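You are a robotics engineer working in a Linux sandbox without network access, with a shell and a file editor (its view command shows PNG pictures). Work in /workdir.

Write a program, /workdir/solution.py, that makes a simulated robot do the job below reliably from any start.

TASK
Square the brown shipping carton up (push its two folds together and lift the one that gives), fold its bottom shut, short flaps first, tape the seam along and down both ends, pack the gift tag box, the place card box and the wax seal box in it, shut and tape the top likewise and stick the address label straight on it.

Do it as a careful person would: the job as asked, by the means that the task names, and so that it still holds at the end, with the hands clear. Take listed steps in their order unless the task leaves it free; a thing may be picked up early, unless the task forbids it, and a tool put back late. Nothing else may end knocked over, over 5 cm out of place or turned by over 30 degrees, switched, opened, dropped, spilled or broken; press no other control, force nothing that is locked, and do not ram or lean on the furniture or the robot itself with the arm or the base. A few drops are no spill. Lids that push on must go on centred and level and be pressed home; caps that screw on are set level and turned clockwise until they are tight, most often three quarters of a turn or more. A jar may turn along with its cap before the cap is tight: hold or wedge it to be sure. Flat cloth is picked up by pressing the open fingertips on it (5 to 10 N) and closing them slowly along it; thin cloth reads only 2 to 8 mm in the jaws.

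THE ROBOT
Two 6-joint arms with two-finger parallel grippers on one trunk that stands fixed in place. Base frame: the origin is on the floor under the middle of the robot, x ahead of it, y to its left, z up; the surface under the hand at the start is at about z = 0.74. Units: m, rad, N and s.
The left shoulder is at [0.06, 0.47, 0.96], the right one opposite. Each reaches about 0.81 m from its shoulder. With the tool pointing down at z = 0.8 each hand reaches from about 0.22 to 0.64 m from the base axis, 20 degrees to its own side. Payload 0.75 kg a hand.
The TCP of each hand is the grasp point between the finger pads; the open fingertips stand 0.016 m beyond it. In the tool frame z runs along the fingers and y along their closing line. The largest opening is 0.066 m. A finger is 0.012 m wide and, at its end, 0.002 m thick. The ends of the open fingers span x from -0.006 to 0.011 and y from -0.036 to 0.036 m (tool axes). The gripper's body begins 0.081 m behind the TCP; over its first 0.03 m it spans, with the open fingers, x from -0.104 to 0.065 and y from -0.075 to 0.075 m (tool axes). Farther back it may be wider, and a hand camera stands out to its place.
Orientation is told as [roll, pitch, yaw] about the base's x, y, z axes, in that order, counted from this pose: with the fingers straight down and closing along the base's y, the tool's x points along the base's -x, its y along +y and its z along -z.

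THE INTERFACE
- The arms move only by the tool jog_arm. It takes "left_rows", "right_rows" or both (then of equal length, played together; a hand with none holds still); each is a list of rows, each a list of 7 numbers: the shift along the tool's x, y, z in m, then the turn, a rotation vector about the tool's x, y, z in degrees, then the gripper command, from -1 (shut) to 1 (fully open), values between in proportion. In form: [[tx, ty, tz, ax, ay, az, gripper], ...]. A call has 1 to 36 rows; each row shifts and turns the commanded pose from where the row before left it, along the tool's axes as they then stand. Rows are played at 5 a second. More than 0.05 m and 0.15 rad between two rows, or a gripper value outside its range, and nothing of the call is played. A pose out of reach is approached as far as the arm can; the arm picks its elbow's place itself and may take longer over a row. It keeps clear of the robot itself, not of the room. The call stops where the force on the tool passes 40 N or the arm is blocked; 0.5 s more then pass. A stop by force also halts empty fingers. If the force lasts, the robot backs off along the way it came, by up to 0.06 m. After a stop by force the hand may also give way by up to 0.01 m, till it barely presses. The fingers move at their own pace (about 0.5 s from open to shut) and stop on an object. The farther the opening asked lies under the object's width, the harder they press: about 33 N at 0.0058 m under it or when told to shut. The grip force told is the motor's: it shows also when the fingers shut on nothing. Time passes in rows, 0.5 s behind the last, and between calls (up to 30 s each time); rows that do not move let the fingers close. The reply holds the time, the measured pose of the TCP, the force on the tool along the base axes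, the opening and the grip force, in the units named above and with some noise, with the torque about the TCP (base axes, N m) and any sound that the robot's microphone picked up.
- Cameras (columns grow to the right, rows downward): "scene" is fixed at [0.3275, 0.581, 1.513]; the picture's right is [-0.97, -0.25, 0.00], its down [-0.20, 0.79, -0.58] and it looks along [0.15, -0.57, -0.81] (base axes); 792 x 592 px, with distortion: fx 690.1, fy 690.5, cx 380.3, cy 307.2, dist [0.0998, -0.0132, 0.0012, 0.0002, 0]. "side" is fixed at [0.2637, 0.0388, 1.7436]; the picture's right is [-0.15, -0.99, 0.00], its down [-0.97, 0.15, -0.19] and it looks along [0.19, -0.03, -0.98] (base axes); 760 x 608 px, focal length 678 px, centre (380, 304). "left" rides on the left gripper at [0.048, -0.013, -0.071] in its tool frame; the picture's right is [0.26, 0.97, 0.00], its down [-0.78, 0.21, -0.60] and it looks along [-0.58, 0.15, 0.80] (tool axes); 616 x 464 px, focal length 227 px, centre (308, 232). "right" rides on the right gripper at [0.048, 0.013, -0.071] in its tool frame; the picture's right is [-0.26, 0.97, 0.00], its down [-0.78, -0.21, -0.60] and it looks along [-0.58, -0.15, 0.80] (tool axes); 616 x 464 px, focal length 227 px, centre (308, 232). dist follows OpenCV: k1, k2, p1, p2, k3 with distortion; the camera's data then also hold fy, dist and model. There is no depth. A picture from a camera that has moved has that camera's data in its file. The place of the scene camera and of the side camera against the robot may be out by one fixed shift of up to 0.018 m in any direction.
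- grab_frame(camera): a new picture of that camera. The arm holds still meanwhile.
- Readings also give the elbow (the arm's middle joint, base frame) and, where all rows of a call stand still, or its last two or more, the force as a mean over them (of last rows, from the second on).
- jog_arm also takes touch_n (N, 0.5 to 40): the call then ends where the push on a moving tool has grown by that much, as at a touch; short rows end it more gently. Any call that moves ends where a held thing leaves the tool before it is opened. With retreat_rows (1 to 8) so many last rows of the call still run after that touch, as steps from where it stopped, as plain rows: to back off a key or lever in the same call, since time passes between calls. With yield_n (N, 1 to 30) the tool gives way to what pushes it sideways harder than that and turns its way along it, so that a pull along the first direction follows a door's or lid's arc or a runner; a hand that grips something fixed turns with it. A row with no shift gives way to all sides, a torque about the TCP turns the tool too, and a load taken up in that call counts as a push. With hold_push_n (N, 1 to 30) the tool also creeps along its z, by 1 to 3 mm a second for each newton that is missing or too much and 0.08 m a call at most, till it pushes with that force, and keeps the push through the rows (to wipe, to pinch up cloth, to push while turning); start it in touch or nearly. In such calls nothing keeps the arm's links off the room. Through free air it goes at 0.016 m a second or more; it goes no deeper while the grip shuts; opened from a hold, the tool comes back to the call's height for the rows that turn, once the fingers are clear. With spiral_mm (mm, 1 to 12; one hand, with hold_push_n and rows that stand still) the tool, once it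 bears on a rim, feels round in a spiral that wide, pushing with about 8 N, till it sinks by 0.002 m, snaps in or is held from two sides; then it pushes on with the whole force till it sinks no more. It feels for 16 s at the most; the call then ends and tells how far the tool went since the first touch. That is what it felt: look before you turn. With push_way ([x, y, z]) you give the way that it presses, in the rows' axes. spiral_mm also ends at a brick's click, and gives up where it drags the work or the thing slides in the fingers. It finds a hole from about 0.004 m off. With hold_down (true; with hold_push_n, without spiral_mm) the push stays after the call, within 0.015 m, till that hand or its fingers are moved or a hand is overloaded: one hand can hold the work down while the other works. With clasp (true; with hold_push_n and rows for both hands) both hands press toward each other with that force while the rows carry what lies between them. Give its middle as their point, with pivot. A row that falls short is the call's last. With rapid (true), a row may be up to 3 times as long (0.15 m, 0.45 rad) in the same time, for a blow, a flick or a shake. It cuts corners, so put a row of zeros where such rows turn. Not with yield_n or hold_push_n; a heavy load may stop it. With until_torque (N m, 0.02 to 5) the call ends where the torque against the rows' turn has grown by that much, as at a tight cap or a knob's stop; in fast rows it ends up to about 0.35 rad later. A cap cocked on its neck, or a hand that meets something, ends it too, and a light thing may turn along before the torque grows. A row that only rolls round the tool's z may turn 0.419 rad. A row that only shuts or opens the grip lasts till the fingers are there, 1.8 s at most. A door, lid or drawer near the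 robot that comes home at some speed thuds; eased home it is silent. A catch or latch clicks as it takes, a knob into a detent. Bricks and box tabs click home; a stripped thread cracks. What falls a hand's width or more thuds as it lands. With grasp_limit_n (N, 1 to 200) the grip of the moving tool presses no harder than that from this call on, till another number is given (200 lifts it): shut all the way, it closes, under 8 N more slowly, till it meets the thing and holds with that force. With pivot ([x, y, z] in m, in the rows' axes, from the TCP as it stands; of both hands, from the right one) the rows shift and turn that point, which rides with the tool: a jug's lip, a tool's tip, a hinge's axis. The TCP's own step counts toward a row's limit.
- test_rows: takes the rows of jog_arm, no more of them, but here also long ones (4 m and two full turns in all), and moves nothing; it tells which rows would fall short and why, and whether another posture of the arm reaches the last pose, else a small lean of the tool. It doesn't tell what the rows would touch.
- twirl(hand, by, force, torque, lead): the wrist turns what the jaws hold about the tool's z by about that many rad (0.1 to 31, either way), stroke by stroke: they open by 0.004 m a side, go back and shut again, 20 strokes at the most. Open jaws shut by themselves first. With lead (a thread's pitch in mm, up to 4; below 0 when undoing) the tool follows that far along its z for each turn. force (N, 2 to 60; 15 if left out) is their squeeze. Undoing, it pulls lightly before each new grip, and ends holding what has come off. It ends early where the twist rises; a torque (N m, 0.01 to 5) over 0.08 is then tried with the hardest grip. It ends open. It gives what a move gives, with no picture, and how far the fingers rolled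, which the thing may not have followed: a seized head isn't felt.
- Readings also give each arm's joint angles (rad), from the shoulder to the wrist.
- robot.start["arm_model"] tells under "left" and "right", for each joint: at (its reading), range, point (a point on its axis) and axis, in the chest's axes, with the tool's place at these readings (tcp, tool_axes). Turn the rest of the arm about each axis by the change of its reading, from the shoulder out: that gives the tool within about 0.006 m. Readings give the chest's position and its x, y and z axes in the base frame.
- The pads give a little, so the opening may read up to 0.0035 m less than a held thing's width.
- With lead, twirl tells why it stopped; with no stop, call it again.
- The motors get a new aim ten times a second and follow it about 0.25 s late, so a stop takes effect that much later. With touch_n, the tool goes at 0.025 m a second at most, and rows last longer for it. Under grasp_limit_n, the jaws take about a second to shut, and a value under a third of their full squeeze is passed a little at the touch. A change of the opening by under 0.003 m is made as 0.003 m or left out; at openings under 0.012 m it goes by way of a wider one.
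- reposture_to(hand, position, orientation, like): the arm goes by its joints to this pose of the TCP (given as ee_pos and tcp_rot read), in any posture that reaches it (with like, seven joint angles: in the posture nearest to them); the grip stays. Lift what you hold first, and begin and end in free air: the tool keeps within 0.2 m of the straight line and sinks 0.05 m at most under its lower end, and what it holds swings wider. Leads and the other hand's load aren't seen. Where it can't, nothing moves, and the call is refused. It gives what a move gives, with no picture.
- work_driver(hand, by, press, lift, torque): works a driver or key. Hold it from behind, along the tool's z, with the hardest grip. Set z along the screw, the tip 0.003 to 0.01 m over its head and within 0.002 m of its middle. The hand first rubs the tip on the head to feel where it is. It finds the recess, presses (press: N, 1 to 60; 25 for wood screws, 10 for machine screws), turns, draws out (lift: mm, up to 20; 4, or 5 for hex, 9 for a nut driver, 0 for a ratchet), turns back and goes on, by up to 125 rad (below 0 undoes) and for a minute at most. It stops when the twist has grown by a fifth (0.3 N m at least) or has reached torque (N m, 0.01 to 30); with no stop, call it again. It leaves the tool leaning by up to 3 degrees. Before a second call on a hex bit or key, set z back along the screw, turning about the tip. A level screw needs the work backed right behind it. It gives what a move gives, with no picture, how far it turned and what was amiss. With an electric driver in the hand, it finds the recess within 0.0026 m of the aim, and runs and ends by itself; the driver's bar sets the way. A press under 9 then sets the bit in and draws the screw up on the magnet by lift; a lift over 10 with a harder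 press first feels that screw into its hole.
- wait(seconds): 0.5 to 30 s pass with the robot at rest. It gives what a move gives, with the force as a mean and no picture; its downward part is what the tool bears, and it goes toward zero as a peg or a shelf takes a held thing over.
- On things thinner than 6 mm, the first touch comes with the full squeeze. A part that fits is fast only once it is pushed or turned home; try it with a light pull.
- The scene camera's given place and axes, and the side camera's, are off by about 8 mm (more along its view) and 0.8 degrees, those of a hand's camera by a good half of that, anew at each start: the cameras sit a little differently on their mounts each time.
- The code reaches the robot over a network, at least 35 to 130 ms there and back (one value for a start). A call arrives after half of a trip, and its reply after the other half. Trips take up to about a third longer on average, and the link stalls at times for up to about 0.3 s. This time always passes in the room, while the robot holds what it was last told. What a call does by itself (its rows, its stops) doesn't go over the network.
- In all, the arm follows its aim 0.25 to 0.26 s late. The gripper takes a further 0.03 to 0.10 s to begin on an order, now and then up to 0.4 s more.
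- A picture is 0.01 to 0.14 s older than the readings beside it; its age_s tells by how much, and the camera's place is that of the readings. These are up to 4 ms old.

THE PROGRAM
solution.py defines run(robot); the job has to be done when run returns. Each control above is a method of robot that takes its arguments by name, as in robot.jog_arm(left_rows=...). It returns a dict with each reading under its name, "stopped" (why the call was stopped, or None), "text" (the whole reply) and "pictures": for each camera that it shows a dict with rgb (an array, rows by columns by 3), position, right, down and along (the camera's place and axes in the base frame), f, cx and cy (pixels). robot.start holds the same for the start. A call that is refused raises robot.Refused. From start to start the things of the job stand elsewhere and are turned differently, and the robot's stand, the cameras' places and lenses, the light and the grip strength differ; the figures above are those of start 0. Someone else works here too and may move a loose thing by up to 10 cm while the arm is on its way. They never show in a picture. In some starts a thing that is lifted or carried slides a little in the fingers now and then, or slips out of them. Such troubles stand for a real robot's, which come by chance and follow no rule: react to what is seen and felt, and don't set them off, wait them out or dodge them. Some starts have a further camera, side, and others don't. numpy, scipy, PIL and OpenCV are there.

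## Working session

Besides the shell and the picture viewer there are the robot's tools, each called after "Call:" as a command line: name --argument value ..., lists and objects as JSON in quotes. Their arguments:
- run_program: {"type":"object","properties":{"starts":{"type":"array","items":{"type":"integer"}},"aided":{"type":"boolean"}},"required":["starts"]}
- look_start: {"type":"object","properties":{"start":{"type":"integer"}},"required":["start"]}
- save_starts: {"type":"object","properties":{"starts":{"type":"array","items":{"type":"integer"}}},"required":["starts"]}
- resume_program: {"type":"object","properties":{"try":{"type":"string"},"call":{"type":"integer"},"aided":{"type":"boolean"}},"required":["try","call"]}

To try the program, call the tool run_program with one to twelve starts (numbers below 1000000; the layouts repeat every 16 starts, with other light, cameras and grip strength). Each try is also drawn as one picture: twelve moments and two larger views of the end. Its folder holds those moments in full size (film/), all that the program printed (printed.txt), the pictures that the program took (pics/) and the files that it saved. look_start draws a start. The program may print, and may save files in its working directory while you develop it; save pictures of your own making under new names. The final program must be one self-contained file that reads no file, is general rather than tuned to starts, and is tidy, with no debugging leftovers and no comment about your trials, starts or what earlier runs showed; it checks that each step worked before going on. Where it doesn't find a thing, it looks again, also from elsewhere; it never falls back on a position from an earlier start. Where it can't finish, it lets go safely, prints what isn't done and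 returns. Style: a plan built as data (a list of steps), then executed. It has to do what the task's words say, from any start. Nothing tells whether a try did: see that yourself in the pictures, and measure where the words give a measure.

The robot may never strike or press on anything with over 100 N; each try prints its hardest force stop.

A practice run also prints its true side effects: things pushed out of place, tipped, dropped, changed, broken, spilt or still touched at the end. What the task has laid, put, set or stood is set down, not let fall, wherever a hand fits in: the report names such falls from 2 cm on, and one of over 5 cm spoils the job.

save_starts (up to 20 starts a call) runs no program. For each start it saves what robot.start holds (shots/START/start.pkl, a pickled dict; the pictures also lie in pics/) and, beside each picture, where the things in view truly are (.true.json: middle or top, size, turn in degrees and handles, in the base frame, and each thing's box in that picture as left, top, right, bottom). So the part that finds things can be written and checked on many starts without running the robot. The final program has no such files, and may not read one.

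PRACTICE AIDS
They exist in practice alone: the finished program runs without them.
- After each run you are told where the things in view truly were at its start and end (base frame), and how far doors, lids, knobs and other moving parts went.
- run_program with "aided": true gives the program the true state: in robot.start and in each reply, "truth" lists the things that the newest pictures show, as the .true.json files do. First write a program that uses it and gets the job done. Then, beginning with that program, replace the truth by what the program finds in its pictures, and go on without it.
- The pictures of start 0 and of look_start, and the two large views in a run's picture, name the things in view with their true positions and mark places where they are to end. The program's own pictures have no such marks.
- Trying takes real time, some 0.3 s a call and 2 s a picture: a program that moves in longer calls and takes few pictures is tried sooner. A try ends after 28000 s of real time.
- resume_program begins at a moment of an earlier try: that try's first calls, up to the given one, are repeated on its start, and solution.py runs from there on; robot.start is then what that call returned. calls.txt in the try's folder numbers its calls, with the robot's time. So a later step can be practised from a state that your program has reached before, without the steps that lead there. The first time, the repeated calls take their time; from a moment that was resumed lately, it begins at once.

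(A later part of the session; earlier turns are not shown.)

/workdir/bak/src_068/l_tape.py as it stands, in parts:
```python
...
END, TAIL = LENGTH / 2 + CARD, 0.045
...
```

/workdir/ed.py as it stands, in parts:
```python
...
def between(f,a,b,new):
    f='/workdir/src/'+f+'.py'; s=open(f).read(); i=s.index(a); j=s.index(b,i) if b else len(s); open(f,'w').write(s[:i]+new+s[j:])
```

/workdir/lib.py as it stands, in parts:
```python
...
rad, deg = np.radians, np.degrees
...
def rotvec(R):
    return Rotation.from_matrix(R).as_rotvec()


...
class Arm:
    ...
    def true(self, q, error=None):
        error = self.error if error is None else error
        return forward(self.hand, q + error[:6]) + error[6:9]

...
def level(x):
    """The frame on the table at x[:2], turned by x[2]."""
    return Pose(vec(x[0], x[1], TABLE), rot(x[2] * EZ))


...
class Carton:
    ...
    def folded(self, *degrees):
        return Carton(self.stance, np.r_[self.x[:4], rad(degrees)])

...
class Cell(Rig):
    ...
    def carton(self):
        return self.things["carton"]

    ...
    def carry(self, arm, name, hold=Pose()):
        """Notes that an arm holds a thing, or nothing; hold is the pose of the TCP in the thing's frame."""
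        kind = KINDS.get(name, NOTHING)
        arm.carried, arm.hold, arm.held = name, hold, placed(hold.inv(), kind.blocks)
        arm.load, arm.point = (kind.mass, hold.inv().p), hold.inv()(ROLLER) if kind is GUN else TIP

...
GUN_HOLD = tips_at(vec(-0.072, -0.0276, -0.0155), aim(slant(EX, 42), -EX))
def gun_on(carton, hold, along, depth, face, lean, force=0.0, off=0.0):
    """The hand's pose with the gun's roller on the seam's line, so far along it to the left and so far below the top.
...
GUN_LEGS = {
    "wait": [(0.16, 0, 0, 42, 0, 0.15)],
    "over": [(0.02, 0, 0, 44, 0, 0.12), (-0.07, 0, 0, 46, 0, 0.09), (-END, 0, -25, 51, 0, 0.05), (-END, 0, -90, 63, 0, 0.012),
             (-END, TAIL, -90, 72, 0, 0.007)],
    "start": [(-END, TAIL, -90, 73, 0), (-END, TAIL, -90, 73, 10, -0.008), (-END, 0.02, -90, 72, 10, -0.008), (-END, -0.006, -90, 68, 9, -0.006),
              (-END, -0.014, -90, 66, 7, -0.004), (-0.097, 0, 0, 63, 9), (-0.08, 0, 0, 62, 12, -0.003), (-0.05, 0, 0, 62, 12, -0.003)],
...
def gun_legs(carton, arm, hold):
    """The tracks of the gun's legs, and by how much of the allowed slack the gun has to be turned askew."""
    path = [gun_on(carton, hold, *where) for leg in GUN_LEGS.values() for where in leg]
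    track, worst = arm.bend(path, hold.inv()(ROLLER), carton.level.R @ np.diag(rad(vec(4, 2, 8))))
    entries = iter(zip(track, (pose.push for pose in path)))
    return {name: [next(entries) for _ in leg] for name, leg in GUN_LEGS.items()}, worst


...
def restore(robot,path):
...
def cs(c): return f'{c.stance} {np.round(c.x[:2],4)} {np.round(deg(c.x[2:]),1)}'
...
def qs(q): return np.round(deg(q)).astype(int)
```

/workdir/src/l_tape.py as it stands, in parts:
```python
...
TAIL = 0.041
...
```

```bash
cd /workdir && cut -c1-190 runs/075_start6/out.txt; echo; cut -c1-190 runs/077_start6/out.txt; cat src/e_shapes.py; grep -n "GUN\|ROLLER" src/d_models.py
```

```text
upturned [0.3746 0.0278] [-79.2  87.3  90.   90.   89.6  90. ] (0.015, -15) 0.7626132532838318
[225] over lean 70 +0.2 miss [ 3 -1  0] true [136   0 -41] F [-19  -3  -9] gap 0.0216 C [0.303, 0.019] [90.1, 90.2] 
[226] start0 lean 72 +0.4 miss [ 3 -1 -2] true [128   0 -43] F [-5 -1 -8] gap 0.0216 C [0.303, 0.019] [90.1, 90.2] 
[227] start1 lean 72 -0.8 miss [ 8 -1 -3] true [125   0 -44] F [29  4 -1] gap 0.0219 C [0.303, 0.019] [90.1, 90.2] 
[228] start2 lean 71 -1.3 miss [ 3 -1 -6] true [121  -1 -26] F [27  4 -1] gap 0.0219 C [0.303, 0.019] [90.1, 90.2] 
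[229] start3 lean 68 -1.8 miss [ 2 -1 -8] true [123   0  -8] F [26  4  0] gap 0.0219 C [0.303, 0.019] [90.1, 90.2] 
[230] start4 lean 66 -1.4 miss [ -1   3 -10] true [122   3  -8] F [24  5  0] gap 0.0219 C [0.303, 0.019] [90.1, 90.2] 
[231] start5 lean 64 -1.3 miss [  0   0 -17] true [121   1 -10] F [24  4 -1] gap 0.0219 C [0.303, 0.019] [90.1, 90.2] 
[232] start6 lean 63 -1.9 miss [  3  -5 -21] true [122  -4 -11] F [23  4 -1] gap 0.0219 C [0.303, 0.019] [90.1, 90.2] 
[233]   >> ['heard: rip']
[233] start7 lean 61 -7.5 miss [ 12 -14 -18] true [120 -12  -3] F [23  4 -3] gap 0.0235 C [0.303, 0.019] [90.1, 90.2] rip
[234]   >> ['heard: rip']
[234] start8 lean 62 -8.6 miss [ 3  0 -3] true [84  0 15] F [13  3  4] gap 0.024 C [0.303, 0.019] [90.3, 90.3] rip
[235] aside lean 62 -9.1 miss [ 3  0 -3] true [85  0 15] F [11  2  3] gap 0.024 C [0.304, 0.019] [90.3, 90.1] 
[236]   >> ['heard: rip']
[236] along0 lean 61 -9.3 miss [ 4  0 -3] true [62 -1 16] F [11  3  3] gap 0.024 C [0.304, 0.019] [90.3, 90.1] rip
[237]   >> ['heard: rip']
[237] along1 lean 61 -8.8 miss [ 1  1 -3] true [32  1 15] F [10  2  4] gap 0.024 C [0.304, 0.019] [90.3, 90.1] rip
[238] along2 lean 58 -8.7 miss [ 0  0 -5] true [ 1  1 15] F [9 2 3] gap 0.024 C [0.304, 0.019] [90.3, 90.1] 
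[239]   >> ['heard: rip']
[239] along3 lean 54 -8.4 miss [-2  1 -6] true [-28   2  15] F [9 2 2] gap 0.0238 C [0.304, 0.019] [90.3, 90.1] rip
[240] along4 lean 47 -6.4 miss [-2  1 -5] true [-60   2  14] F [8 2 2] gap 0.0232 C [0.304, 0.019] [90.3, 90.1] 
[241]   >> ['heard: rip']
[248] edge0 lean 39 -5.3 miss [-2  0 -6] true [-87   4  13] F [6 3 2] gap 0.0227 C [0.303, 0.019] [90.3, 90.1] 
[249]   >> ['heard: rip']
[249] edge1 lean 36 -0.5 miss [-4  3 -6] true [-119    7    6] F [2 4 2] gap 0.0219 C [0.303, 0.019] [90.3, 90.1] rip
[250] edge2 lean 35 +0.2 miss [-3  0 -8] true [-130    4   -1] F [ 7  2 -1] gap 0.0216 C [0.303, 0.019] [90.3, 90.1] 
[251] edge3 lean 35 +0.6 miss [-2  1 -8] true [-124    5  -15] F [-4  0  0] gap 0.0219 C [0.303, 0.019] [90.3, 90.1] 
[252] down lean 35 +6.3 miss [ 2 -3 -6] true [-123   -4  -53] F [-7 -1 -4] gap 0.0232 C [0.303, 0.02] [90.2, 90.1] 
[253] cut lean 40 +7.4 miss [ 5 -5 -4] true [-124   -4  -53] F [-8 -3 -6] gap 0.0235 C [0.304, 0.021] [90.2, 90.1] 
[254]   >> ['heard: snap']
[254] cut lean 44 +7.5 miss [ 4 -4 -3] true [-124   -4  -50] F [-9 -3 -7] gap 0.0235 C [0.305, 0.023] [90.2, 90.1] snap
[255] away lean 50 +7.5 miss [3 1 2] true [-149    0  -48] F [  2   1 -10] gap 0.0235 C [0.306, 0.024] [90.2, 90.1] 
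[256] away lean 41 +7.4 miss [1 1 2] true [-133   -1   96] F [ 2  1 -9] gap 0.0235 C [0.306, 0.024] [90.2, 90.1] 
(np.float32(0.9903487), np.float32(0.63660836), np.float32(-0.29808867))

upturned [0.3746 0.0279] [-79.2  87.4  89.9  90.   89.8  90. ] (0.015, -15) 0.9064452158017595
[225] over lean 71 +0.7 miss [ 1 -1  0] true [133   0 -42] M -0.13 q [ 40  45 -44  69] gap 0.0216 C [0.303, 0.019] [90.1, 90.2] 
[226] start0 lean 72 +0.5 miss [ 4 -1 -2] true [129   0 -44] M -0.15 q [ 40  45 -44  70] gap 0.0216 C [0.303, 0.019] [90.1, 90.2] 
[227] start1 lean 73 -1.5 miss [ 1  1 -3] true [124   1 -44] M -0.84 q [ 40  45 -44  72] gap 0.0219 C [0.303, 0.019] [90.0, 90.1] 
[228]   >> ['heard: rip']
[228] start2 lean 72 -2.9 miss [-5 10 -7] true [122  10 -27] M -0.85 q [ 38  45 -44  72] gap 0.0221 C [0.303, 0.019] [90.0, 90.1] rip
[229]   >> ['heard: rip']
[229] start3 lean 69 -2.9 miss [-8 14 -5] true [122  14   2] M -0.43 q [ 35  46 -43  73] gap 0.0221 C [0.303, 0.019] [90.0, 90.1] rip
[230] start4 lean 68 -1.0 miss [-9 16 -5] true [117  16   9] M -0.03 q [ 33  48 -44  71] gap 0.0219 C [0.303, 0.019] [90.0, 90.2] 
[231]   >> ['heard: rip']
[231] start5 lean 62 -2.5 miss [ 6  1 -5] true [116   1   9] M -0.63 q [ 26  61 -45  66] gap 0.0219 C [0.303, 0.019] [90.0, 90.2] rip
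[232] start6 lean 61 -7.0 miss [ 8 -5 -7] true [115  -3   8] M -1.04 q [ 21  70 -46  63] gap 0.0235 C [0.303, 0.019] [90.0, 90.2] 
[233] start7 lean 62 -12.2 miss [ 2 -2 -8] true [94 -2 15] M -0.63 q [ 15  80 -47  60] gap 0.0254 C [0.303, 0.019] [90.0, 90.3] 
[234] aside lean 62 -12.7 miss [ 1  0 -8] true [95 -1 15] M -0.63 q [ 15  80 -47  60] gap 0.0254 C [0.304, 0.019] [90.0, 90.3] 
[235] along0 lean 62 -12.3 miss [ 2 -2 -8] true [69 -3 14] M -0.55 q [ 10  87 -48  58] gap 0.0254 C [0.304, 0.019] [90.0, 90.3] 
[236] along1 lean 61 -12.4 miss [ 0 -1 -9] true [42 -2 15] M -0.54 q [  4  95 -50  55] gap 0.0254 C [0.304, 0.019] [90.0, 90.3] 
[237]   >> ['heard: snap']
[237] along2 lean 58 -13.1 miss [ -4  -1 -11] true [ 9 -2 16] M -0.43 q [ -4 107 -53  50] gap 0.0254 C [0.304, 0.019] [90.0, 90.3] snap
[238]   >> ['heard: rip']
[238] along3 lean 53 -11.8 miss [ -6   0 -12] true [-22   1  16] M -0.47 q [-13 120 -59  43] gap 0.0248 C [0.304, 0.019] [90.0, 90.1] rip
[239]   >> ['heard: rip']
[239] along4 lean 45 -10.2 miss [ -6   0 -13] true [-54   2  15] M -0.53 q [-22 134 -71  35] gap 0.0243 C [0.304, 0.019] [90.0, 90.1] rip
[244]   >> ['heard: rip']
[246]   >> ['heard: rip']
[247] edge0 lean 35 -8.2 miss [ -6  -1 -12] true [-86   3  15] M -0.52 q [-31 147 -88  27] gap 0.0235 C [0.304, 0.019] [90.0, 90.1] 
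[248] edge1 lean 30 -4.3 miss [-4 -1 -9] true [-109    2   12] M -0.44 q [ -36  154 -103   24] gap 0.0227 C [0.304, 0.02] [90.0, 90.1] 
[249]   >> ['heard: snap, rip']
[249] edge2 lean 28 -0.2 miss [-3 -2 -9] true [-127    0   -1] M -0.06 q [ -39  157 -112   24] gap 0.0219 C [0.305, 0.019] [90.0, 90.1] snap, rip
[250] edge3 lean 27 +1.0 miss [-2  0 -6] true [-124    3  -12] M 0.24 q [ -35  158 -119   27] gap 0.0219 C [0.305, 0.018] [90.0, 90.1] 
[251]   >> ['heard: rip']
[251] down lean 27 +9.7 miss [ 4 -8 -7] true [-125   -6  -37] M 0.60 q [ -31  158 -127   29] gap 0.0243 C [0.305, 0.018] [90.0, 90.1] rip
[252] down0 lean 27 +9.7 miss [ 4 -7 -6] true [-122   -7  -50] M 0.67 q [ -29  159 -126   33] gap 0.0243 C [0.304, 0.019] [90.0, 90.1] 
[253] down1 lean 27 +10.0 miss [ 6 -8 -5] true [-122  -10  -63] M 0.54 q [ -26  159 -121   36] gap 0.0246 C [0.304, 0.02] [90.0, 90.1] 
[254] cut lean 35 +10.7 miss [ 7 -8  2] true [-124   -7  -56] M 0.37 q [ -28  152 -106   28] gap 0.0246 C [0.305, 0.023] [90.0, 90.1] 
[255]   >> ['heard: snap']
[255] cut lean 41 +10.3 miss [ 6 -7 -3] true [-125   -6  -58] M 0.36 q [-26 146 -89  28] gap 0.0246 C [0.305, 0.024] [90.0, 90.0] snap
[256] away lean 49 +8.3 miss [ 2  0 -4] true [-147    4  -57] M -0.16 q [-26 140 -63  28] gap 0.024 C [0.304, 0.025] [90.0, 90.0] 
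[257] away lean 41 +8.1 miss [2 0 1] true [-130    3   91] M -0.15 q [-36 124 -46  43] gap 0.0238 C [0.304, 0.025] [90.0, 90.0] 
(np.float32(0.116848744), np.float32(0.9996554), np.float32(0.9999911))
# ---------------------------------------------------------------- the shapes of the arms

def hand_blocks(opening):
    fingers = [span(x, sorted((k * opening / 2, k * (opening / 2 + thick))), z) for k in (-1, 1) for x, thick, z in (
        ((-0.002, 0.009), 0.003, (0.008, 0.016)), ((-0.007, 0.014), 0.009, (-0.006, 0.008)),
        ((-0.015, 0.021), 0.017, (-0.026, -0.006)), ((-0.027, 0.033), 0.028, (-0.07, -0.026)))]
    return fingers + [span((-0.03, 0.045), (-0.075, 0.075), (-0.1, -0.07)), span((0.035, 0.062), (-0.025, 0.025), (-0.09, -0.068)),
                      span((-0.105, -0.03), (-0.022, 0.022), (-0.14, -0.095)), span((-0.035, 0.035), (-0.04, 0.04), (-0.225, -0.1))]


def hand_points():
    """Points on the outside of the hand. The fingers taper, so only the rear corners of their blocks count."""
    solids = corners(hand_blocks(0.02))
    return np.vstack([TIP] + [solid[::2] for solid in solids[:8]] + solids[8:] + [(a[::2] + a[1::2]) / 2 for a in solids[8:]])


def arm_blocks(arm, q):
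    """The hand with what it holds, the forearm and the upper arm at these joint readings."""
    points, axes, tcp = chain(arm.hand, q + arm.error[:6])
    links = [(Pose((a + b) / 2, aim(b - a, axes[1])), vec(0.032, 0.03, norm(b - a) / 2)) for a, b in (points[2:4], points[1:3])]
    return placed(Pose(arm.error[6:9]), placed(tcp, hand_blocks(0.034 + 0.032 * arm.grip) + arm.held) + links)


def clearance(some, others):
    """A lower bound on the distance between two lists of blocks; below 0 where they overlap."""
    (pa, Ra, ha), (pb, Rb, hb) = ((np.array([p.p for p, _ in blocks]), np.array([p.R.T for p, _ in blocks]),
                                   np.array([half for _, half in blocks])) for blocks in (some, others))
    Ra, Rb = np.broadcast_arrays(Ra[:, None], Rb[None])
    crossed = np.cross(Ra[:, :, :, None], Rb[:, :, None]).reshape(*Ra.shape[:2], 9, 3)
    length = norm(crossed, axis=-1, keepdims=True)
    axes = np.concatenate([Ra, Rb, np.where(length > 1e-3, crossed / (length + 1e-12), EZ)], 2)
    reach = ((np.abs(axes @ Ra.swapaxes(2, 3)) * ha[:, None, None]).sum(-1)
             + (np.abs(axes @ Rb.swapaxes(2, 3)) * hb[None, :, None]).sum(-1))
    return (np.abs((axes * (pb[None] - pa[:, None])[:, :, None]).sum(-1)) - reach).max(-1).min()
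285:ROLLER, ROLLER_RADIUS = vec(0.104, -0.06, 0), 0.0125
287:GUN = Kind([(red_edge, [drum(0.038, 0.0255)]), (red_edge, corners([HANDLE])), (amber_edge, [drum(0.0538, -0.0255, 0.0255)])],
290:           + [HANDLE, (Pose((0.025, -0.032, 0), rot(rad(-7.3) * EZ)), vec(0.08, 0.02, 0.029)), (Pose(ROLLER), vec(0.012, 0.012, 0.029))],
300:KINDS = {"tape gun": GUN, "label feeder": FEEDER, "board": Kind(blocks=[span((-0.11, 0.11), (-0.11, 0.11), (0, 0.008))]),
```

View /workdir/runs/077_start6/shots.png

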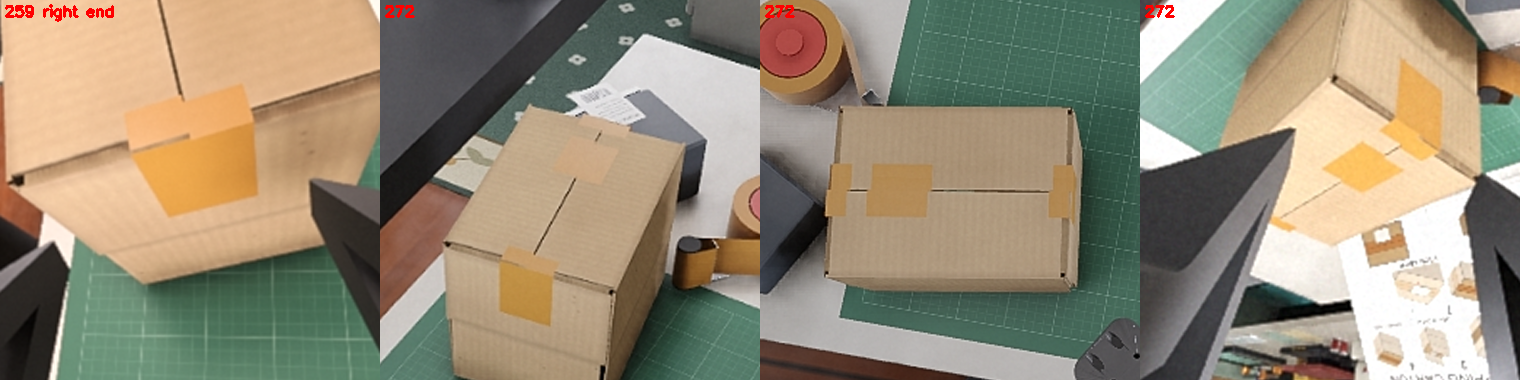

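```bash
cd /workdir && cp -r src bak/src_077 && python3 - <<'E'
from ed import *
between('l_tape','    "start": [','    "down": [','''    "start": [(-END, TAIL, -90, 73, 0), (-END, TAIL, -90, 73, 7, -0.014), (-END, 0.02, -90, 72, 7, -0.014), (-END, -0.004, -90, 69, 6, -0.012),
              (-END, -0.018, -90, 67, 3, -0.012), (-0.102, 0, 0, 66, 7), (-0.102, 0, 0, 67, 0, 0.006), (-0.09, 0, 0, 68, 0, 0.006),
              (-0.088, 0, 0, 69, 9, -0.002), (-0.05, 0, 0, 75, 10, -0.002)],
    "along": [(along, 0, 0, 79, 10, -0.002) for along in (-0.025, 0, 0.025, 0.05, 0.075)],
    "edge": [(0.088, 0, 0, 66, 10, -0.003), (0.097, 0, 0, 52, 9, -0.004), (0.103, 0, 0, 40, 8, -0.005), (END + 0.002, 0, 0, 31, 8, -0.006),
             (END + 0.014, 0, 0, 28, 7, -0.003), (END + 0.024, 0.002, 0, 26, 4), (END, 0, 90, 25, 0, 0.006)],
''')
E
sed -n 18,34p src/l_tape.py; cat ed.py; cat dry.py | head -80; ./mk e.py
```

```text
# The gun's way, leg by leg: along, depth, face, lean, force and how far off the carton.
GUN_LEGS = {
    "wait": [(0.16, 0, 0, 42, 0, 0.15)],
    "over": [(0.02, 0, 0, 44, 0, 0.12), (-0.07, 0, 0, 46, 0, 0.09), (-END, 0, -25, 51, 0, 0.05), (-END, 0, -90, 63, 0, 0.012),
             (-END, TAIL, -90, 72, 0, 0.007)],
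    "start": [(-END, TAIL, -90, 73, 0), (-END, TAIL, -90, 73, 7, -0.014), (-END, 0.02, -90, 72, 7, -0.014), (-END, -0.004, -90, 69, 6, -0.012),
              (-END, -0.018, -90, 67, 3, -0.012), (-0.102, 0, 0, 66, 7), (-0.102, 0, 0, 67, 0, 0.006), (-0.09, 0, 0, 68, 0, 0.006),
              (-0.088, 0, 0, 69, 9, -0.002), (-0.05, 0, 0, 75, 10, -0.002)],
    "along": [(along, 0, 0, 79, 10, -0.002) for along in (-0.025, 0, 0.025, 0.05, 0.075)],
    "edge": [(0.088, 0, 0, 66, 10, -0.003), (0.097, 0, 0, 52, 9, -0.004), (0.103, 0, 0, 40, 8, -0.005), (END + 0.002, 0, 0, 31, 8, -0.006),
             (END + 0.014, 0, 0, 28, 7, -0.003), (END + 0.024, 0.002, 0, 26, 4), (END, 0, 90, 25, 0, 0.006)],
    "down": [(END, 0.002, 90, 25, 4), *((END, depth, 90, 25, 10, -0.006) for depth in (0.003, 0.017, TAIL - 0.01))],
    "cut": [(END, TAIL - 0.01, 90, lean, 7, -0.004) for lean in (35, 41, 46, 51, 56)],
    "away": [(END, TAIL - 0.005, 90, 48, 0, 0.02), (END, 0, 90, 45, 0, 0.025), (END, 0, 10, 42, 0, 0.1)]}

HOLDER_ASIDE = [(0.014, 0), (0.014, 0.014), (-0.042, 0.014), (-0.042, 0), (-0.042, 0, 8)]      # across, height and force

def sub(f,a,b):
    f='/workdir/src/'+f+'.py'; s=open(f).read(); assert s.count(a)==1,(f,a,s.count(a)); open(f,'w').write(s.replace(a,b))
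def between(f,a,b,new):
    f='/workdir/src/'+f+'.py'; s=open(f).read(); i=s.index(a); j=s.index(b,i) if b else len(s); open(f,'w').write(s[:i]+new+s[j:])
# kinematic dry run of the whole plan on saved layouts: arms reach their aim exactly, perception returns what is expected
import sys,os,io,pickle,time
import lib
from lib import *
from functools import partial
W=pickle.load(open(os.environ.get('W','/workdir/worlds16.pkl'),'rb')); START=pickle.load(open('/workdir/shots/15/start.pkl','rb'))
class Refused(Exception): pass
class Fake:
    start=START; Refused=Refused; t=0
    def rep(s):
        r=dict(stopped=None,text='',t=round(s.t,1),heard='')
        for h,a in s.cell.arms.items():
            p=forward(h,a.aim); r[h+'_ee_pos']=p.p; r[h+'_tcp_rot']=Rotation.from_matrix(p.R@DOWN).as_euler('xyz')
            r[h+'_joint angles']=np.insert(a.aim,2,0); r[h+'_finger_gap']=s.width; r[h+'_wrist_force']=[0,0,0]
        return r
    def jog_arm(s,**k): s.t+=0.6+0.2*len(k.get('left_rows') or k.get('right_rows')); return s.rep()
    def wait(s,seconds): s.t+=seconds; return s.rep()
    def reposture_to(s,**k): return s.rep()
class Dry(Cell):
    def look(s,n): s.pics+=1
    def views(s,*n): s.pics+=len(n) or 4; return [0]
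    def spot(s,views,guesses,within=0): return guesses[0],0.9
    def approach(s,name,*ways):
        if name in KINDS: s.robot.width=KINDS[name].width
        s.target=name; super().approach(name,*ways)
    def begin(s,*ways):
        s.free=True; super().begin(*ways); s.free=False
    def play(s,tracks,**o):
        n=max(len(t) for t in tracks.values()); fixed=s.obstacles('carton','board',s.target)
        for k in list(range(0,n,3))+[n-1]:
            qs={a:(tracks[a][min(k,len(tracks[a])-1)][0] if a in tracks else a.aim) for a in s.arms.values()}; B={a:arm_blocks(a,q) for a,q in qs.items()}
            for a in tracks:
                q=qs[a]; note(s,'q3'+a.hand[0],deg(q[2])); note(s,'lim',deg(min((q-Q_LOW).min(),(Q_HIGH-q).min()))); note(s,'table',1e3*clearance(B[a][8:12],s.table)); note(s,'body',1e3*clearance(B[a][:-1],fixed[:1])); note(s,'obst',1e3*clearance(B[a],fixed[1:]),lambda:who(a,B[a],{n:t.blocks() for n,t in s.things.items() if n not in('carton','board',s.target,a.carried)}|dict(leaf=fixed[1:2])))
                if getattr(s,'free',0) and a.carried!='tape gun' and k>2: note(s,'touch',1e3*clearance(B[a],s.carton.blocks()),lambda:who(a,B[a],{f'c{j}':[b] for j,b in enumerate(s.carton.blocks())}))
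            note(s,'arms',1e3*clearance(B[s.left],B[s.right]),lambda:who(s.left,B[s.left],{f'r{j}':[b] for j,b in enumerate(B[s.right])}))
        super().play(tracks,**o)
def who(a,B,T):
    n=min(T,key=lambda n:clearance(B,T[n])); return f'{a.hand[0]}{np.argmin([clearance([b],T[n]) for b in B])}/{n[:5]}'
def note(s,k,v,f=None):
    if k=='obst' and v<4 and f and f().startswith('l9/tape'): return
    if v<s.low.get(k,1e9):
        s.low[k]=v
        if v<WARN[k]:
            fr=sys._getframe(1)
            while fr.f_code.co_name in('play','glide','move','swing','stay','travel','begin','approach','settle','gl','watch','locate','sync','grip','pinch','release'): last=fr.f_code.co_name; fr=fr.f_back
            s.who[k]=f'[{f() if f else ""} {last}:{fr.f_lineno}]'
Carton.fitted=lambda s,*a:(s,0.9); Thing.fitted=lambda s,*a:(s,0.9)
lib.seen_inside=lambda *a:True; lib.tape_shares=lambda *a:(1,1,1); lib.agreement=lambda *a:np.ones(1)
for f in ('slide',):
    def wrapd(f,g):
        def h(cell,*a,**k): cell.tags.append(f if f=='slide' else f'push{a[1]:.2f}'); return g(cell,*a,**k)
        return h
    setattr(lib,f,wrapd(f,getattr(lib,f)))
_gl=lib.gun_legs
def gl(c,a,h): r=_gl(c,a,h); note(CELL[0],'-askew',-r[1]*10); return r
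lib.gun_legs=gl; CELL=[None]
_hw=lib.holder_way
def hw(c,legs):
    w,p=_hw(c,legs); K=c.carton; d=K.x[:2]-shoulder('left')[:2]; T=w.arm.trace(w.path,w.q)
    passing=[b for q,_ in legs["over"][-3:]+legs["start"][::2] for b in arm_blocks(c.left,q)]
    c.tags.append(f'd{norm(d):.2f}a{deg(np.arctan2(d[1],d[0])-K.x[2]):.0f}k{-c.low["-askew"]/10:.1f} H{p}q3={deg(min(q[2] for q in T)):.0f}r{1e3*clearance(passing,arm_blocks(w.arm,T[-2])):.0f}'); return w,p
lib.holder_way=hw
WARN=dict(touch=5,table=4,q3l=41,q3r=41,lim=6,body=3,obst=4,arms=0); WARN['-askew']=-15
def dry(s,verbose):
    w=W[s]; robot=Fake(); robot.width=0; cell=robot.cell=CELL[0]=Dry(robot); cell.mat=w['mat']; cell.pics=0; cell.target=None
    for a in cell.arms.values(): a.aim=a.q=parked(a); a.command=forward(a.hand,a.aim)
    cell.things={n:Carton('lying',x) if n=='carton' else Thing(n).at(x) for n,x in w.items() if n!='mat'}
    b=np.array([w[n] for n in BOXES]); cell.things['board']=Thing('board').at(np.r_[b[:,:2].mean(0),b[0,2]])
    out=[]; t=time.time()
    for k,(text,step,*args) in list(enumerate(PLAN+[('leave',leave)]))[2:]:
        cell.low={}; cell.who={}; cell.tags=[]; err=None
        try: step(cell,*args)
        except Trouble as e:
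            import traceback; err=f'{e} @'+'<'.join(f'{f.name}:{f.lineno}' for f in traceback.extract_tb(sys.exc_info()[2])[:0:-1][:4])
        bad=' '.join(f'{n}={v:.0f}{cell.who.get(n,"")}' for n,v in cell.low.items() if v<WARN[n] or verbose)
        c=cell.carton.x; where=f'({c[0]:.2f},{c[1]:.2f},{deg(c[2]):.0f})' if cell.tags or step is roll_up else ''
        if bad or err or where: out.append(f'{k}:{step.__name__[:10]}{where}{"".join("+"+t for t in cell.tags)} {bad}'+(f' FAIL {err}' if err else ''))
        if err: break
    return f'#{s} t={robot.t:.0f} p={cell.pics} cpu={time.time()-t:.0f} '+(' | ' if not verbose else '\n').join(out)
if __name__=='__main__':
```

```bash
cd /workdir && cat > t.py <<'E'
from lib import *
import lib
c=restore(None,(73,218,6)); L=c.left; c.carry(L,'tape gun',GUN_HOLD)
K=c.carton.folded(90,90,90,90); print(cs(K))
legs,ask=gun_legs(K,L,L.hold); print(ask)
for n,leg in legs.items():
    for (q,p),w in zip(leg,GUN_LEGS[n]): print(n,np.round(w,3),qs(q),np.round(deg(K.level.R.T@rotvec(L.true(q).R@gun_on(K,L.hold,*w).R.T)),1))
E
python3 t.py
```

```text
upturned [0.3756 0.0281] [-79.2  87.2  90.   90.   90.   90. ]
0.9135072172673753
wait [ 0.16  0.    0.   42.    0.    0.15] [ 52 -39 114 -38  54 -80] [0.4 0.3 6.2]
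over [ 0.02  0.    0.   44.    0.    0.12] [ 59 -15 101 -43  49 -72] [-0.5  0.1 -0.4]
over [-0.07  0.    0.   46.    0.    0.09] [ 64   3  86 -46  51 -69] [-0.7  0.2 -1.2]
over [ -0.108   0.    -25.     51.      0.      0.05 ] [ 67  20  68 -46  57 -72] [-0.3  0.1 -1.4]
over [ -0.108   0.    -90.     63.      0.      0.012] [ 68  32  54 -44  66 -82] [ 0.5 -0.4 -2.3]
over [ -0.108   0.041 -90.     72.      0.      0.007] [ 69  40  46 -44  69 -91] [ 1.6 -1.2 -6.1]
start [ -0.108   0.041 -90.     73.      0.   ] [ 69  40  45 -44  70 -92] [ 1.4 -1.  -5.9]
start [ -0.108   0.041 -90.     73.      7.     -0.014] [ 69  39  46 -44  73 -90] [ 0.4 -0.3 -2.8]
start [ -0.108   0.02  -90.     72.      7.     -0.014] [ 69  37  46 -44  73 -91] [ 0.8 -0.6 -3.2]
start [ -0.108  -0.004 -90.     69.      6.     -0.012] [ 69  35  46 -43  74 -90] [ 0.6 -0.4 -2.1]
start [ -0.108  -0.018 -90.     67.      3.     -0.012] [ 68  33  46 -43  74 -89] [ 0.3 -0.2 -0.8]
start [-0.102  0.     0.    66.     7.   ] [ 68  32  50 -43  74 -86] [-0.5  0.3  0.9]
start [-0.102  0.     0.    67.     0.     0.006] [ 68  32  49 -43  74 -88] [ 0.2 -0.1 -0.4]
start [-0.09   0.     0.    68.     0.     0.006] [ 68  31  50 -43  75 -88] [-0.1  0.   0.2]
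start [-0.088  0.     0.    69.     9.    -0.002] [ 68  31  50 -43  75 -89] [-0.1  0.1 -0.1]
start [-0.05   0.     0.    75.    10.    -0.002] [ 68  29  52 -43  78 -93] [ 0.2 -0.1 -0.4]
along [-0.025  0.     0.    79.    10.    -0.002] [ 68  28  55 -44  80 -96] [ 0.5 -0.3 -1.4]
along [ 0.     0.     0.    79.    10.    -0.002] [ 68  23  63 -44  78 -94] [ 0.  -0.  -0.3]
along [ 0.025  0.     0.    79.    10.    -0.002] [ 67  17  71 -44  76 -92] [-0.  0. -0.]
along [ 0.05   0.     0.    79.    10.    -0.002] [ 66  12  79 -45  74 -91] [ 0.1 -0.  -0.3]
along [ 0.075  0.     0.    79.    10.    -0.002] [ 66   6  87 -46  70 -89] [ 1.  -0.5 -1.5]
edge [ 0.088  0.     0.    66.    10.    -0.003] [ 63  -8 106 -49  58 -75] [ 0.6 -0.1  0.8]
edge [ 0.097  0.     0.    52.     9.    -0.004] [ 59 -20 125 -58  44 -56] [ 0.8 -0.   2.2]
edge [ 0.103  0.     0.    40.     8.    -0.005] [ 54 -28 140 -74  32 -33] [0.5 0.1 2.7]
edge [ 0.11   0.     0.    31.     8.    -0.006] [ 49 -32 149 -93  26  -8] [-1.3  0.7  4.2]
edge [ 0.122  0.     0.    28.     7.    -0.003] [  46  -36  154 -106   24    5] [-0.4  0.4  4.2]
edge [ 0.132  0.002  0.    26.     4.   ] [  44  -39  158 -115   23   15] [0.2 0.2 4.6]
edge [ 0.108  0.    90.    25.     0.     0.006] [  45  -36  159 -122   26   24] [-0.4  0.4  4.9]
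down [ 0.108  0.002 90.    25.     4.   ] [  45  -34  159 -127   27   28] [-0.   0.2  4.2]
down [ 0.108  0.003 90.    25.    10.    -0.006] [  46  -32  158 -128   29   30] [0.3 0.1 3.9]
down [ 0.108  0.017 90.    25.    10.    -0.006] [  49  -29  159 -127   33   32] [-0.2  0.4  5.2]
down [ 0.108  0.031 90.    25.    10.    -0.006] [  52  -26  159 -121   36   30] [-2.   1.2  7.3]
cut [ 0.108  0.031 90.    35.     7.    -0.004] [  50  -28  152 -107   29    4] [ 0.7 -0.1  3.1]
cut [ 0.108  0.031 90.    41.     7.    -0.004] [ 51 -27 147 -90  27 -17] [ 1.  -0.2  1.2]
cut [ 0.108  0.031 90.    46.     7.    -0.004] [ 53 -25 141 -77  30 -34] [ 0.9 -0.2  0.8]
cut [ 0.108  0.031 90.    51.     7.    -0.004] [ 55 -22 136 -67  35 -47] [ 0.7 -0.2  0.3]
cut [ 0.108  0.031 90.    56.     7.    -0.004] [ 56 -20 131 -62  37 -56] [ 1.4 -0.7 -1.8]
away [ 0.108  0.036 90.    48.     0.     0.02 ] [ 48 -27 140 -63  27 -51] [-1.8  0.6  0.5]
away [ 0.108  0.    90.    45.     0.     0.025] [ 48 -33 139 -56  30 -58] [-1.   0.5  1.7]
away [ 0.108  0.    10.    42.     0.     0.1  ] [ 53 -36 124 -46  43 -70] [ 1.9 -0.5  2.7]
```

Call:
resume_program --try "runs/073_start6" --call 218 --aided true

```text
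start 6: the program ran to its end; ended at 339 s after 24 calls; force stops 0; side effects: order gun is still touched; picture: runs/078_start6/film.png
truly, at the start (base frame, m): gift tag box middle [0.516, -0.454, 0.764], turned -141.0 degrees; brown shipping carton inside top [0.398, 0.014, 0.818], turned -95.0 degrees; place card box middle [0.397, -0.537, 0.763], turned -141.0 degrees; wax seal box middle [0.406, -0.433, 0.766], turned -141.0 degrees; address label middle [0.307, 0.278, 0.815], turned -118.0 degrees; brown shipping carton right bottom flap middle [0.343, -0.162, 0.744], turned to -0.0 degrees (shut 90.0, open 0.0); brown shipping carton back bottom flap middle [0.341, -0.132, 0.751], turned to 0.0 degrees (shut 90.0, open 0.0); brown shipping carton left bottom flap middle [0.36, 0.047, 0.748], turned to 0.0 degrees (shut 90.0, open 0.0); brown shipping carton front bottom flap middle [0.354, 0.017, 0.742], turned to 0.0 degrees (shut 90.0, open 0.0); brown shipping carton right wall middle [0.422, -0.169, 0.744], turned to 2.0 degrees (shut 90.0, open 0.0); brown shipping carton back wall middle [0.425, -0.139, 0.751], turned to 178.0 degrees (shut 90.0, open 0.0); brown shipping carton left wall middle [0.44, 0.04, 0.748], turned to 2.0 degrees (shut 90.0, open 0.0); brown shipping carton right top flap middle [0.502, -0.176, 0.744], turned to -0.0 degrees (shut 90.0, open 0.0); brown shipping carton back top flap middle [0.508, -0.146, 0.751], turned to 0.0 degrees (shut 90.0, open 0.0); label feeder middle [0.347, 0.257, 0.777], turned -118.0 degrees; brown shipping carton left top flap middle [0.52, 0.033, 0.748], turned to 0.0 degrees (shut 90.0, open 0.0)
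truly, at the end (base frame, m): brown shipping carton middle [0.304, 0.019, 0.861], turned -79.0 degrees; gift tag box middle [0.516, -0.454, 0.764], turned -141.0 degrees; brown shipping carton inside top [0.379, 0.033, 0.901], turned -79.0 degrees; place card box middle [0.397, -0.537, 0.763], turned -141.0 degrees; wax seal box middle [0.406, -0.433, 0.766], turned -141.0 degrees; address label middle [0.307, 0.278, 0.815], turned -118.0 degrees; brown shipping carton front bottom flap middle [0.341, 0.026, 0.907], turned to 90.3 degrees (shut 90.0, open 0.0); red tape gun middle [0.37, 0.076, 1.07], turned -81.0 degrees; brown shipping carton left bottom flap middle [0.367, 0.1, 0.903], turned to 90.0 degrees (shut 90.0, open 0.0); brown shipping carton back bottom flap middle [0.417, 0.04, 0.907], turned to 90.3 degrees (shut 90.0, open 0.0); brown shipping carton right bottom flap middle [0.392, -0.034, 0.903], turned to 90.0 degrees (shut 90.0, open 0.0); brown shipping carton left wall middle [0.36, 0.138, 0.861], turned to 89.7 degrees (shut 90.0, open 0.0); brown shipping carton back wall middle [0.455, 0.047, 0.861], turned to 90.3 degrees (shut 90.0, open 0.0); brown shipping carton right wall middle [0.399, -0.072, 0.861], turned to 89.7 degrees (shut 90.0, open 0.0); brown shipping carton front top flap middle [0.305, 0.019, 0.778], turned to 1.5 degrees (shut 90.0, open 0.0); brown shipping carton left top flap middle [0.36, 0.138, 0.782], turned to -0.2 degrees (shut 90.0, open 0.0)
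truly, parts that move: brown shipping carton right bottom flap turns from 90 (shut) to 0 (open) degrees: -0 at the start, -0 to 90 on the way, 90 at the end; brown shipping carton back bottom flap turns from 90 (shut) to 0 (open) degrees: 0 at the start, 0 to 90.3 on the way, 90.3 at the end; brown shipping carton left bottom flap turns from 90 (shut) to 0 (open) degrees: 0 at the start, 0 to 90 on the way, 90 at the end; brown shipping carton front bottom flap turns from 90 (shut) to 0 (open) degrees: 0 at the start, 0 to 90.3 on the way, 90.3 at the end; brown shipping carton right wall turns from 90 (shut) to 0 (open) degrees: 2 at the start, 2 to 89.7 on the way, 89.7 at the end; brown shipping carton back wall turns from 90 (shut) to 0 (open) degrees: 178 at the start, 90.3 to 178 on the way, 90.3 at the end; brown shipping carton left wall turns from 90 (shut) to 0 (open) degrees: 2 at the start, 2 to 89.7 on the way, 89.7 at the end; brown shipping carton right top flap turns from 90 (shut) to 0 (open) degrees: -0 at the start, -0 to -0 on the way, -0 at the end
```

```bash
cd /workdir && W=200 ./last 1
```

```text
## runs/078_start6
upturned [0.3746 0.0279] [-79.2  87.4  89.9  90.   89.8  90. ] (0.015, -15) 0.9042180845048917
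[225] over lean 70 +0.4 miss [ 2 -2  0] true [134  -2 -42] M 0.02 q [ 40  46 -44  69] gap 0.0216 C [0.303, 0.019] [90.1, 90.2] 
[226] start0 lean 71 +0.4 miss [ 4 -1  3] true [128  -1 -39] M -0.14 q [ 40  45 -44  71] gap 0.0216 C [0.303, 0.019] [90.1, 90.2] 
[227] start1 lean 72 -2.0 miss [ 6 -1  1] true [124  -1 -40] M -0.91 q [ 39  45 -44  73] gap 0.0219 C [0.303, 0.019] [90.1, 90.2] 
[228]   >> ['heard: rip']
[228] start2 lean 72 -3.1 miss [-2  6 -4] true [120   7 -23] M -0.36 q [ 38  45 -44  74] gap 0.0221 C [0.303, 0.019] [90.0, 90.2] rip
[229] start3 lean 70 -3.2 miss [-4  6 -8] true [120   6  -3] M -0.67 q [ 36  45 -43  74] gap 0.0221 C [0.303, 0.019] [90.0, 90.2] 
[230] start4 lean 68 -0.8 miss [-5  6 -7] true [112   6  10] M -0.30 q [ 34  45 -43  75] gap 0.0219 C [0.303, 0.019] [90.0, 90.2] 
[231] start5 lean 66 -1.1 miss [  8  -2 -10] true [119  -2   1] M -0.75 q [ 33  50 -43  73] gap 0.0219 C [0.303, 0.019] [90.0, 90.2] 
[232] start6 lean 67 -0.5 miss [ 2  0 -7] true [112   1  10] M -0.23 q [ 33  48 -43  74] gap 0.0219 C [0.303, 0.019] [90.0, 90.2] 
[233] start7 lean 68 -1.0 miss [ 5 -1 -1] true [103  -1  16] M -0.28 q [ 31  49 -44  75] gap 0.0219 C [0.303, 0.019] [90.1, 90.3] 
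[234]   >> ['heard: rip']
[234] start8 lean 68 -0.5 miss [6 0 6] true [101   1  15] M -0.43 q [ 31  49 -44  75] gap 0.0219 C [0.303, 0.019] [90.3, 90.3] rip
[235]   >> ['heard: rip']
[235] start9 lean 74 -0.6 miss [5 3 6] true [62  4 16] M -0.67 q [ 29  52 -44  78] gap 0.0219 C [0.303, 0.019] [90.3, 90.3] rip
[236] aside lean 74 -1.2 miss [4 4 7] true [64  4 16] M -0.59 q [ 29  52 -44  78] gap 0.0219 C [0.304, 0.019] [90.3, 90.3] 
[237]   >> ['heard: rip']
[237] along0 lean 77 -1.2 miss [5 3 6] true [40  3 16] M -0.59 q [ 27  54 -44  80] gap 0.0219 C [0.304, 0.019] [90.3, 90.3] rip
[238]   >> ['heard: rip']
[238] along1 lean 78 -1.2 miss [6 3 6] true [15  4 16] M -0.28 q [ 22  62 -44  78] gap 0.0219 C [0.304, 0.019] [90.3, 90.3] rip
[239]   >> ['heard: rip']
[239] along2 lean 78 -1.0 miss [6 4 6] true [-11   4  16] M -0.25 q [ 17  71 -45  76] gap 0.0219 C [0.304, 0.019] [90.3, 90.3] rip
[240] along3 lean 78 -1.3 miss [6 3 6] true [-34   4  16] M -0.27 q [ 12  78 -45  74] gap 0.0219 C [0.304, 0.019] [90.3, 90.3] 
[241]   >> ['heard: rip']
[241] along4 lean 77 -1.1 miss [8 2 6] true [-59   2  16] M -0.29 q [  6  87 -46  70] gap 0.0219 C [0.304, 0.019] [90.3, 90.3] rip
Traceback (most recent call last):
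  File "solution.py", line 2197, in run
    try: main(rig)
         ~~~~^^^^^
  File "solution.py", line 2267, in main
    cell.begin(stop)
    ~~~~~~~~~~^^^^^^
  File "solution.py", line 1126, in begin
    self.travel({way.arm: way.q for way in ways})
    ~~~~~~~~~~~^^^^^^^^^^^^^^^^^^^^^^^^^^^^^^^^^^
  File "solution.py", line 1114, in travel
    raise Trouble("there is no clear way for the arms")
<run_path>.Trouble: there is no clear way for the arms
```

```bash
cd /workdir && python3 - <<'E'
from ed import *
between('l_tape','    "start": [','    "down": [','''    "start": [(-END, TAIL, -90, 73, 0), (-END, TAIL, -90, 73, 7, -0.014), (-END, 0.02, -90, 72, 7, -0.014), (-END, -0.004, -90, 69, 6, -0.012),
              (-END, -0.018, -90, 67, 3, -0.012), (-0.1, 0, 0, 66, 4), (-0.1, 0, 0, 67, 0, 0.008), (-0.085, 0, 0, 68, 0, 0.008),
              (-0.083, 0, 0, 69, 8, -0.002), (-0.05, 0, 0, 75, 8, -0.002)],
    "along": [(along, 0, 0, 79, 8, -0.002) for along in (-0.025, 0.02, 0.065, 0.105)] + [(0.1, 0, 0, lean, 4) for lean in (70, 60, 50, 40)],
    "edge": [(0.1, 0, 0, 31, 8, -0.006), (END + 0.005, 0, 0, 29, 8, -0.006), (END + 0.014, 0, 0, 28, 7, -0.003), (END + 0.022, 0.002, 0, 26, 4),
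             (END, 0, 90, 25, 0, 0.006)],
''')
E
./mk e.py; python3 t.py | sed -n 2p
```

```text
0.9023243881628663
```

Call:
resume_program --try "runs/073_start6" --call 218 --aided true

```text
start 6: the program ran to its end; ended at 393 s after 60 calls; force stops 0; side effects: none; picture: runs/079_start6/film.png
truly, at the start (base frame, m): gift tag box middle [0.516, -0.454, 0.764], turned -141.0 degrees; brown shipping carton inside top [0.398, 0.014, 0.818], turned -95.0 degrees; place card box middle [0.397, -0.537, 0.763], turned -141.0 degrees; wax seal box middle [0.406, -0.433, 0.766], turned -141.0 degrees; address label middle [0.307, 0.278, 0.815], turned -118.0 degrees; brown shipping carton right bottom flap middle [0.343, -0.162, 0.744], turned to -0.0 degrees (shut 90.0, open 0.0); brown shipping carton back bottom flap middle [0.341, -0.132, 0.751], turned to 0.0 degrees (shut 90.0, open 0.0); brown shipping carton left bottom flap middle [0.36, 0.047, 0.748], turned to 0.0 degrees (shut 90.0, open 0.0); brown shipping carton front bottom flap middle [0.354, 0.017, 0.742], turned to 0.0 degrees (shut 90.0, open 0.0); brown shipping carton right wall middle [0.422, -0.169, 0.744], turned to 2.0 degrees (shut 90.0, open 0.0); brown shipping carton back wall middle [0.425, -0.139, 0.751], turned to 178.0 degrees (shut 90.0, open 0.0); brown shipping carton left wall middle [0.44, 0.04, 0.748], turned to 2.0 degrees (shut 90.0, open 0.0); brown shipping carton right top flap middle [0.502, -0.176, 0.744], turned to -0.0 degrees (shut 90.0, open 0.0); brown shipping carton back top flap middle [0.508, -0.146, 0.751], turned to 0.0 degrees (shut 90.0, open 0.0); label feeder middle [0.347, 0.257, 0.777], turned -118.0 degrees; brown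 shipping carton left top flap middle [0.52, 0.033, 0.748], turned to 0.0 degrees (shut 90.0, open 0.0)
truly, at the end (base frame, m): brown shipping carton middle [0.315, 0.023, 0.861], turned -84.0 degrees; gift tag box middle [0.516, -0.454, 0.764], turned -141.0 degrees; brown shipping carton inside top [0.391, 0.031, 0.901], turned -84.0 degrees; place card box middle [0.397, -0.537, 0.763], turned -141.0 degrees; wax seal box middle [0.406, -0.433, 0.766], turned -141.0 degrees; address label middle [0.307, 0.278, 0.815], turned -118.0 degrees; brown shipping carton left bottom flap middle [0.385, 0.099, 0.903], turned to 89.9 degrees (shut 90.0, open 0.0); brown shipping carton right bottom flap middle [0.398, -0.037, 0.903], turned to 89.9 degrees (shut 90.0, open 0.0); brown shipping carton left wall middle [0.381, 0.137, 0.861], turned to 89.9 degrees (shut 90.0, open 0.0); brown shipping carton right wall middle [0.403, -0.075, 0.861], turned to 89.9 degrees (shut 90.0, open 0.0); brown shipping carton front bottom flap middle [0.353, 0.027, 0.907], turned to 90.2 degrees (shut 90.0, open 0.0); label feeder middle [0.347, 0.257, 0.777], turned -118.0 degrees; brown shipping carton back bottom flap middle [0.43, 0.035, 0.907], turned to 90.2 degrees (shut 90.0, open 0.0); brown shipping carton left top flap middle [0.381, 0.137, 0.782], turned to -0.2 degrees (shut 90.0, open 0.0); brown shipping carton right top flap middle [0.402, -0.075, 0.782], turned to 0.1 degrees (shut 90.0, open 0.0); brown shipping carton front top flap middle [0.316, 0.023, 0.778], turned to 1.5 degrees (shut 90.0, open 0.0)
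truly, parts that move: brown shipping carton right bottom flap turns from 90 (shut) to 0 (open) degrees: -0 at the start, -0 to 90 on the way, 89.9 at the end; brown shipping carton back bottom flap turns from 90 (shut) to 0 (open) degrees: 0 at the start, 0 to 90.3 on the way, 90.2 at the end; brown shipping carton left bottom flap turns from 90 (shut) to 0 (open) degrees: 0 at the start, 0 to 90 on the way, 89.9 at the end; brown shipping carton front bottom flap turns from 90 (shut) to 0 (open) degrees: 0 at the start, 0 to 90.3 on the way, 90.2 at the end; brown shipping carton right wall turns from 90 (shut) to 0 (open) degrees: 2 at the start, 2 to 90 on the way, 89.9 at the end; brown shipping carton back wall turns from 90 (shut) to 0 (open) degrees: 178 at the start, 90 to 178 on the way, 90.1 at the end; brown shipping carton left wall turns from 90 (shut) to 0 (open) degrees: 2 at the start, 2 to 90 on the way, 89.9 at the end; brown shipping carton right top flap turns from 90 (shut) to 0 (open) degrees: -0 at the start, -0 to 0.1 on the way, 0.1 at the end
```

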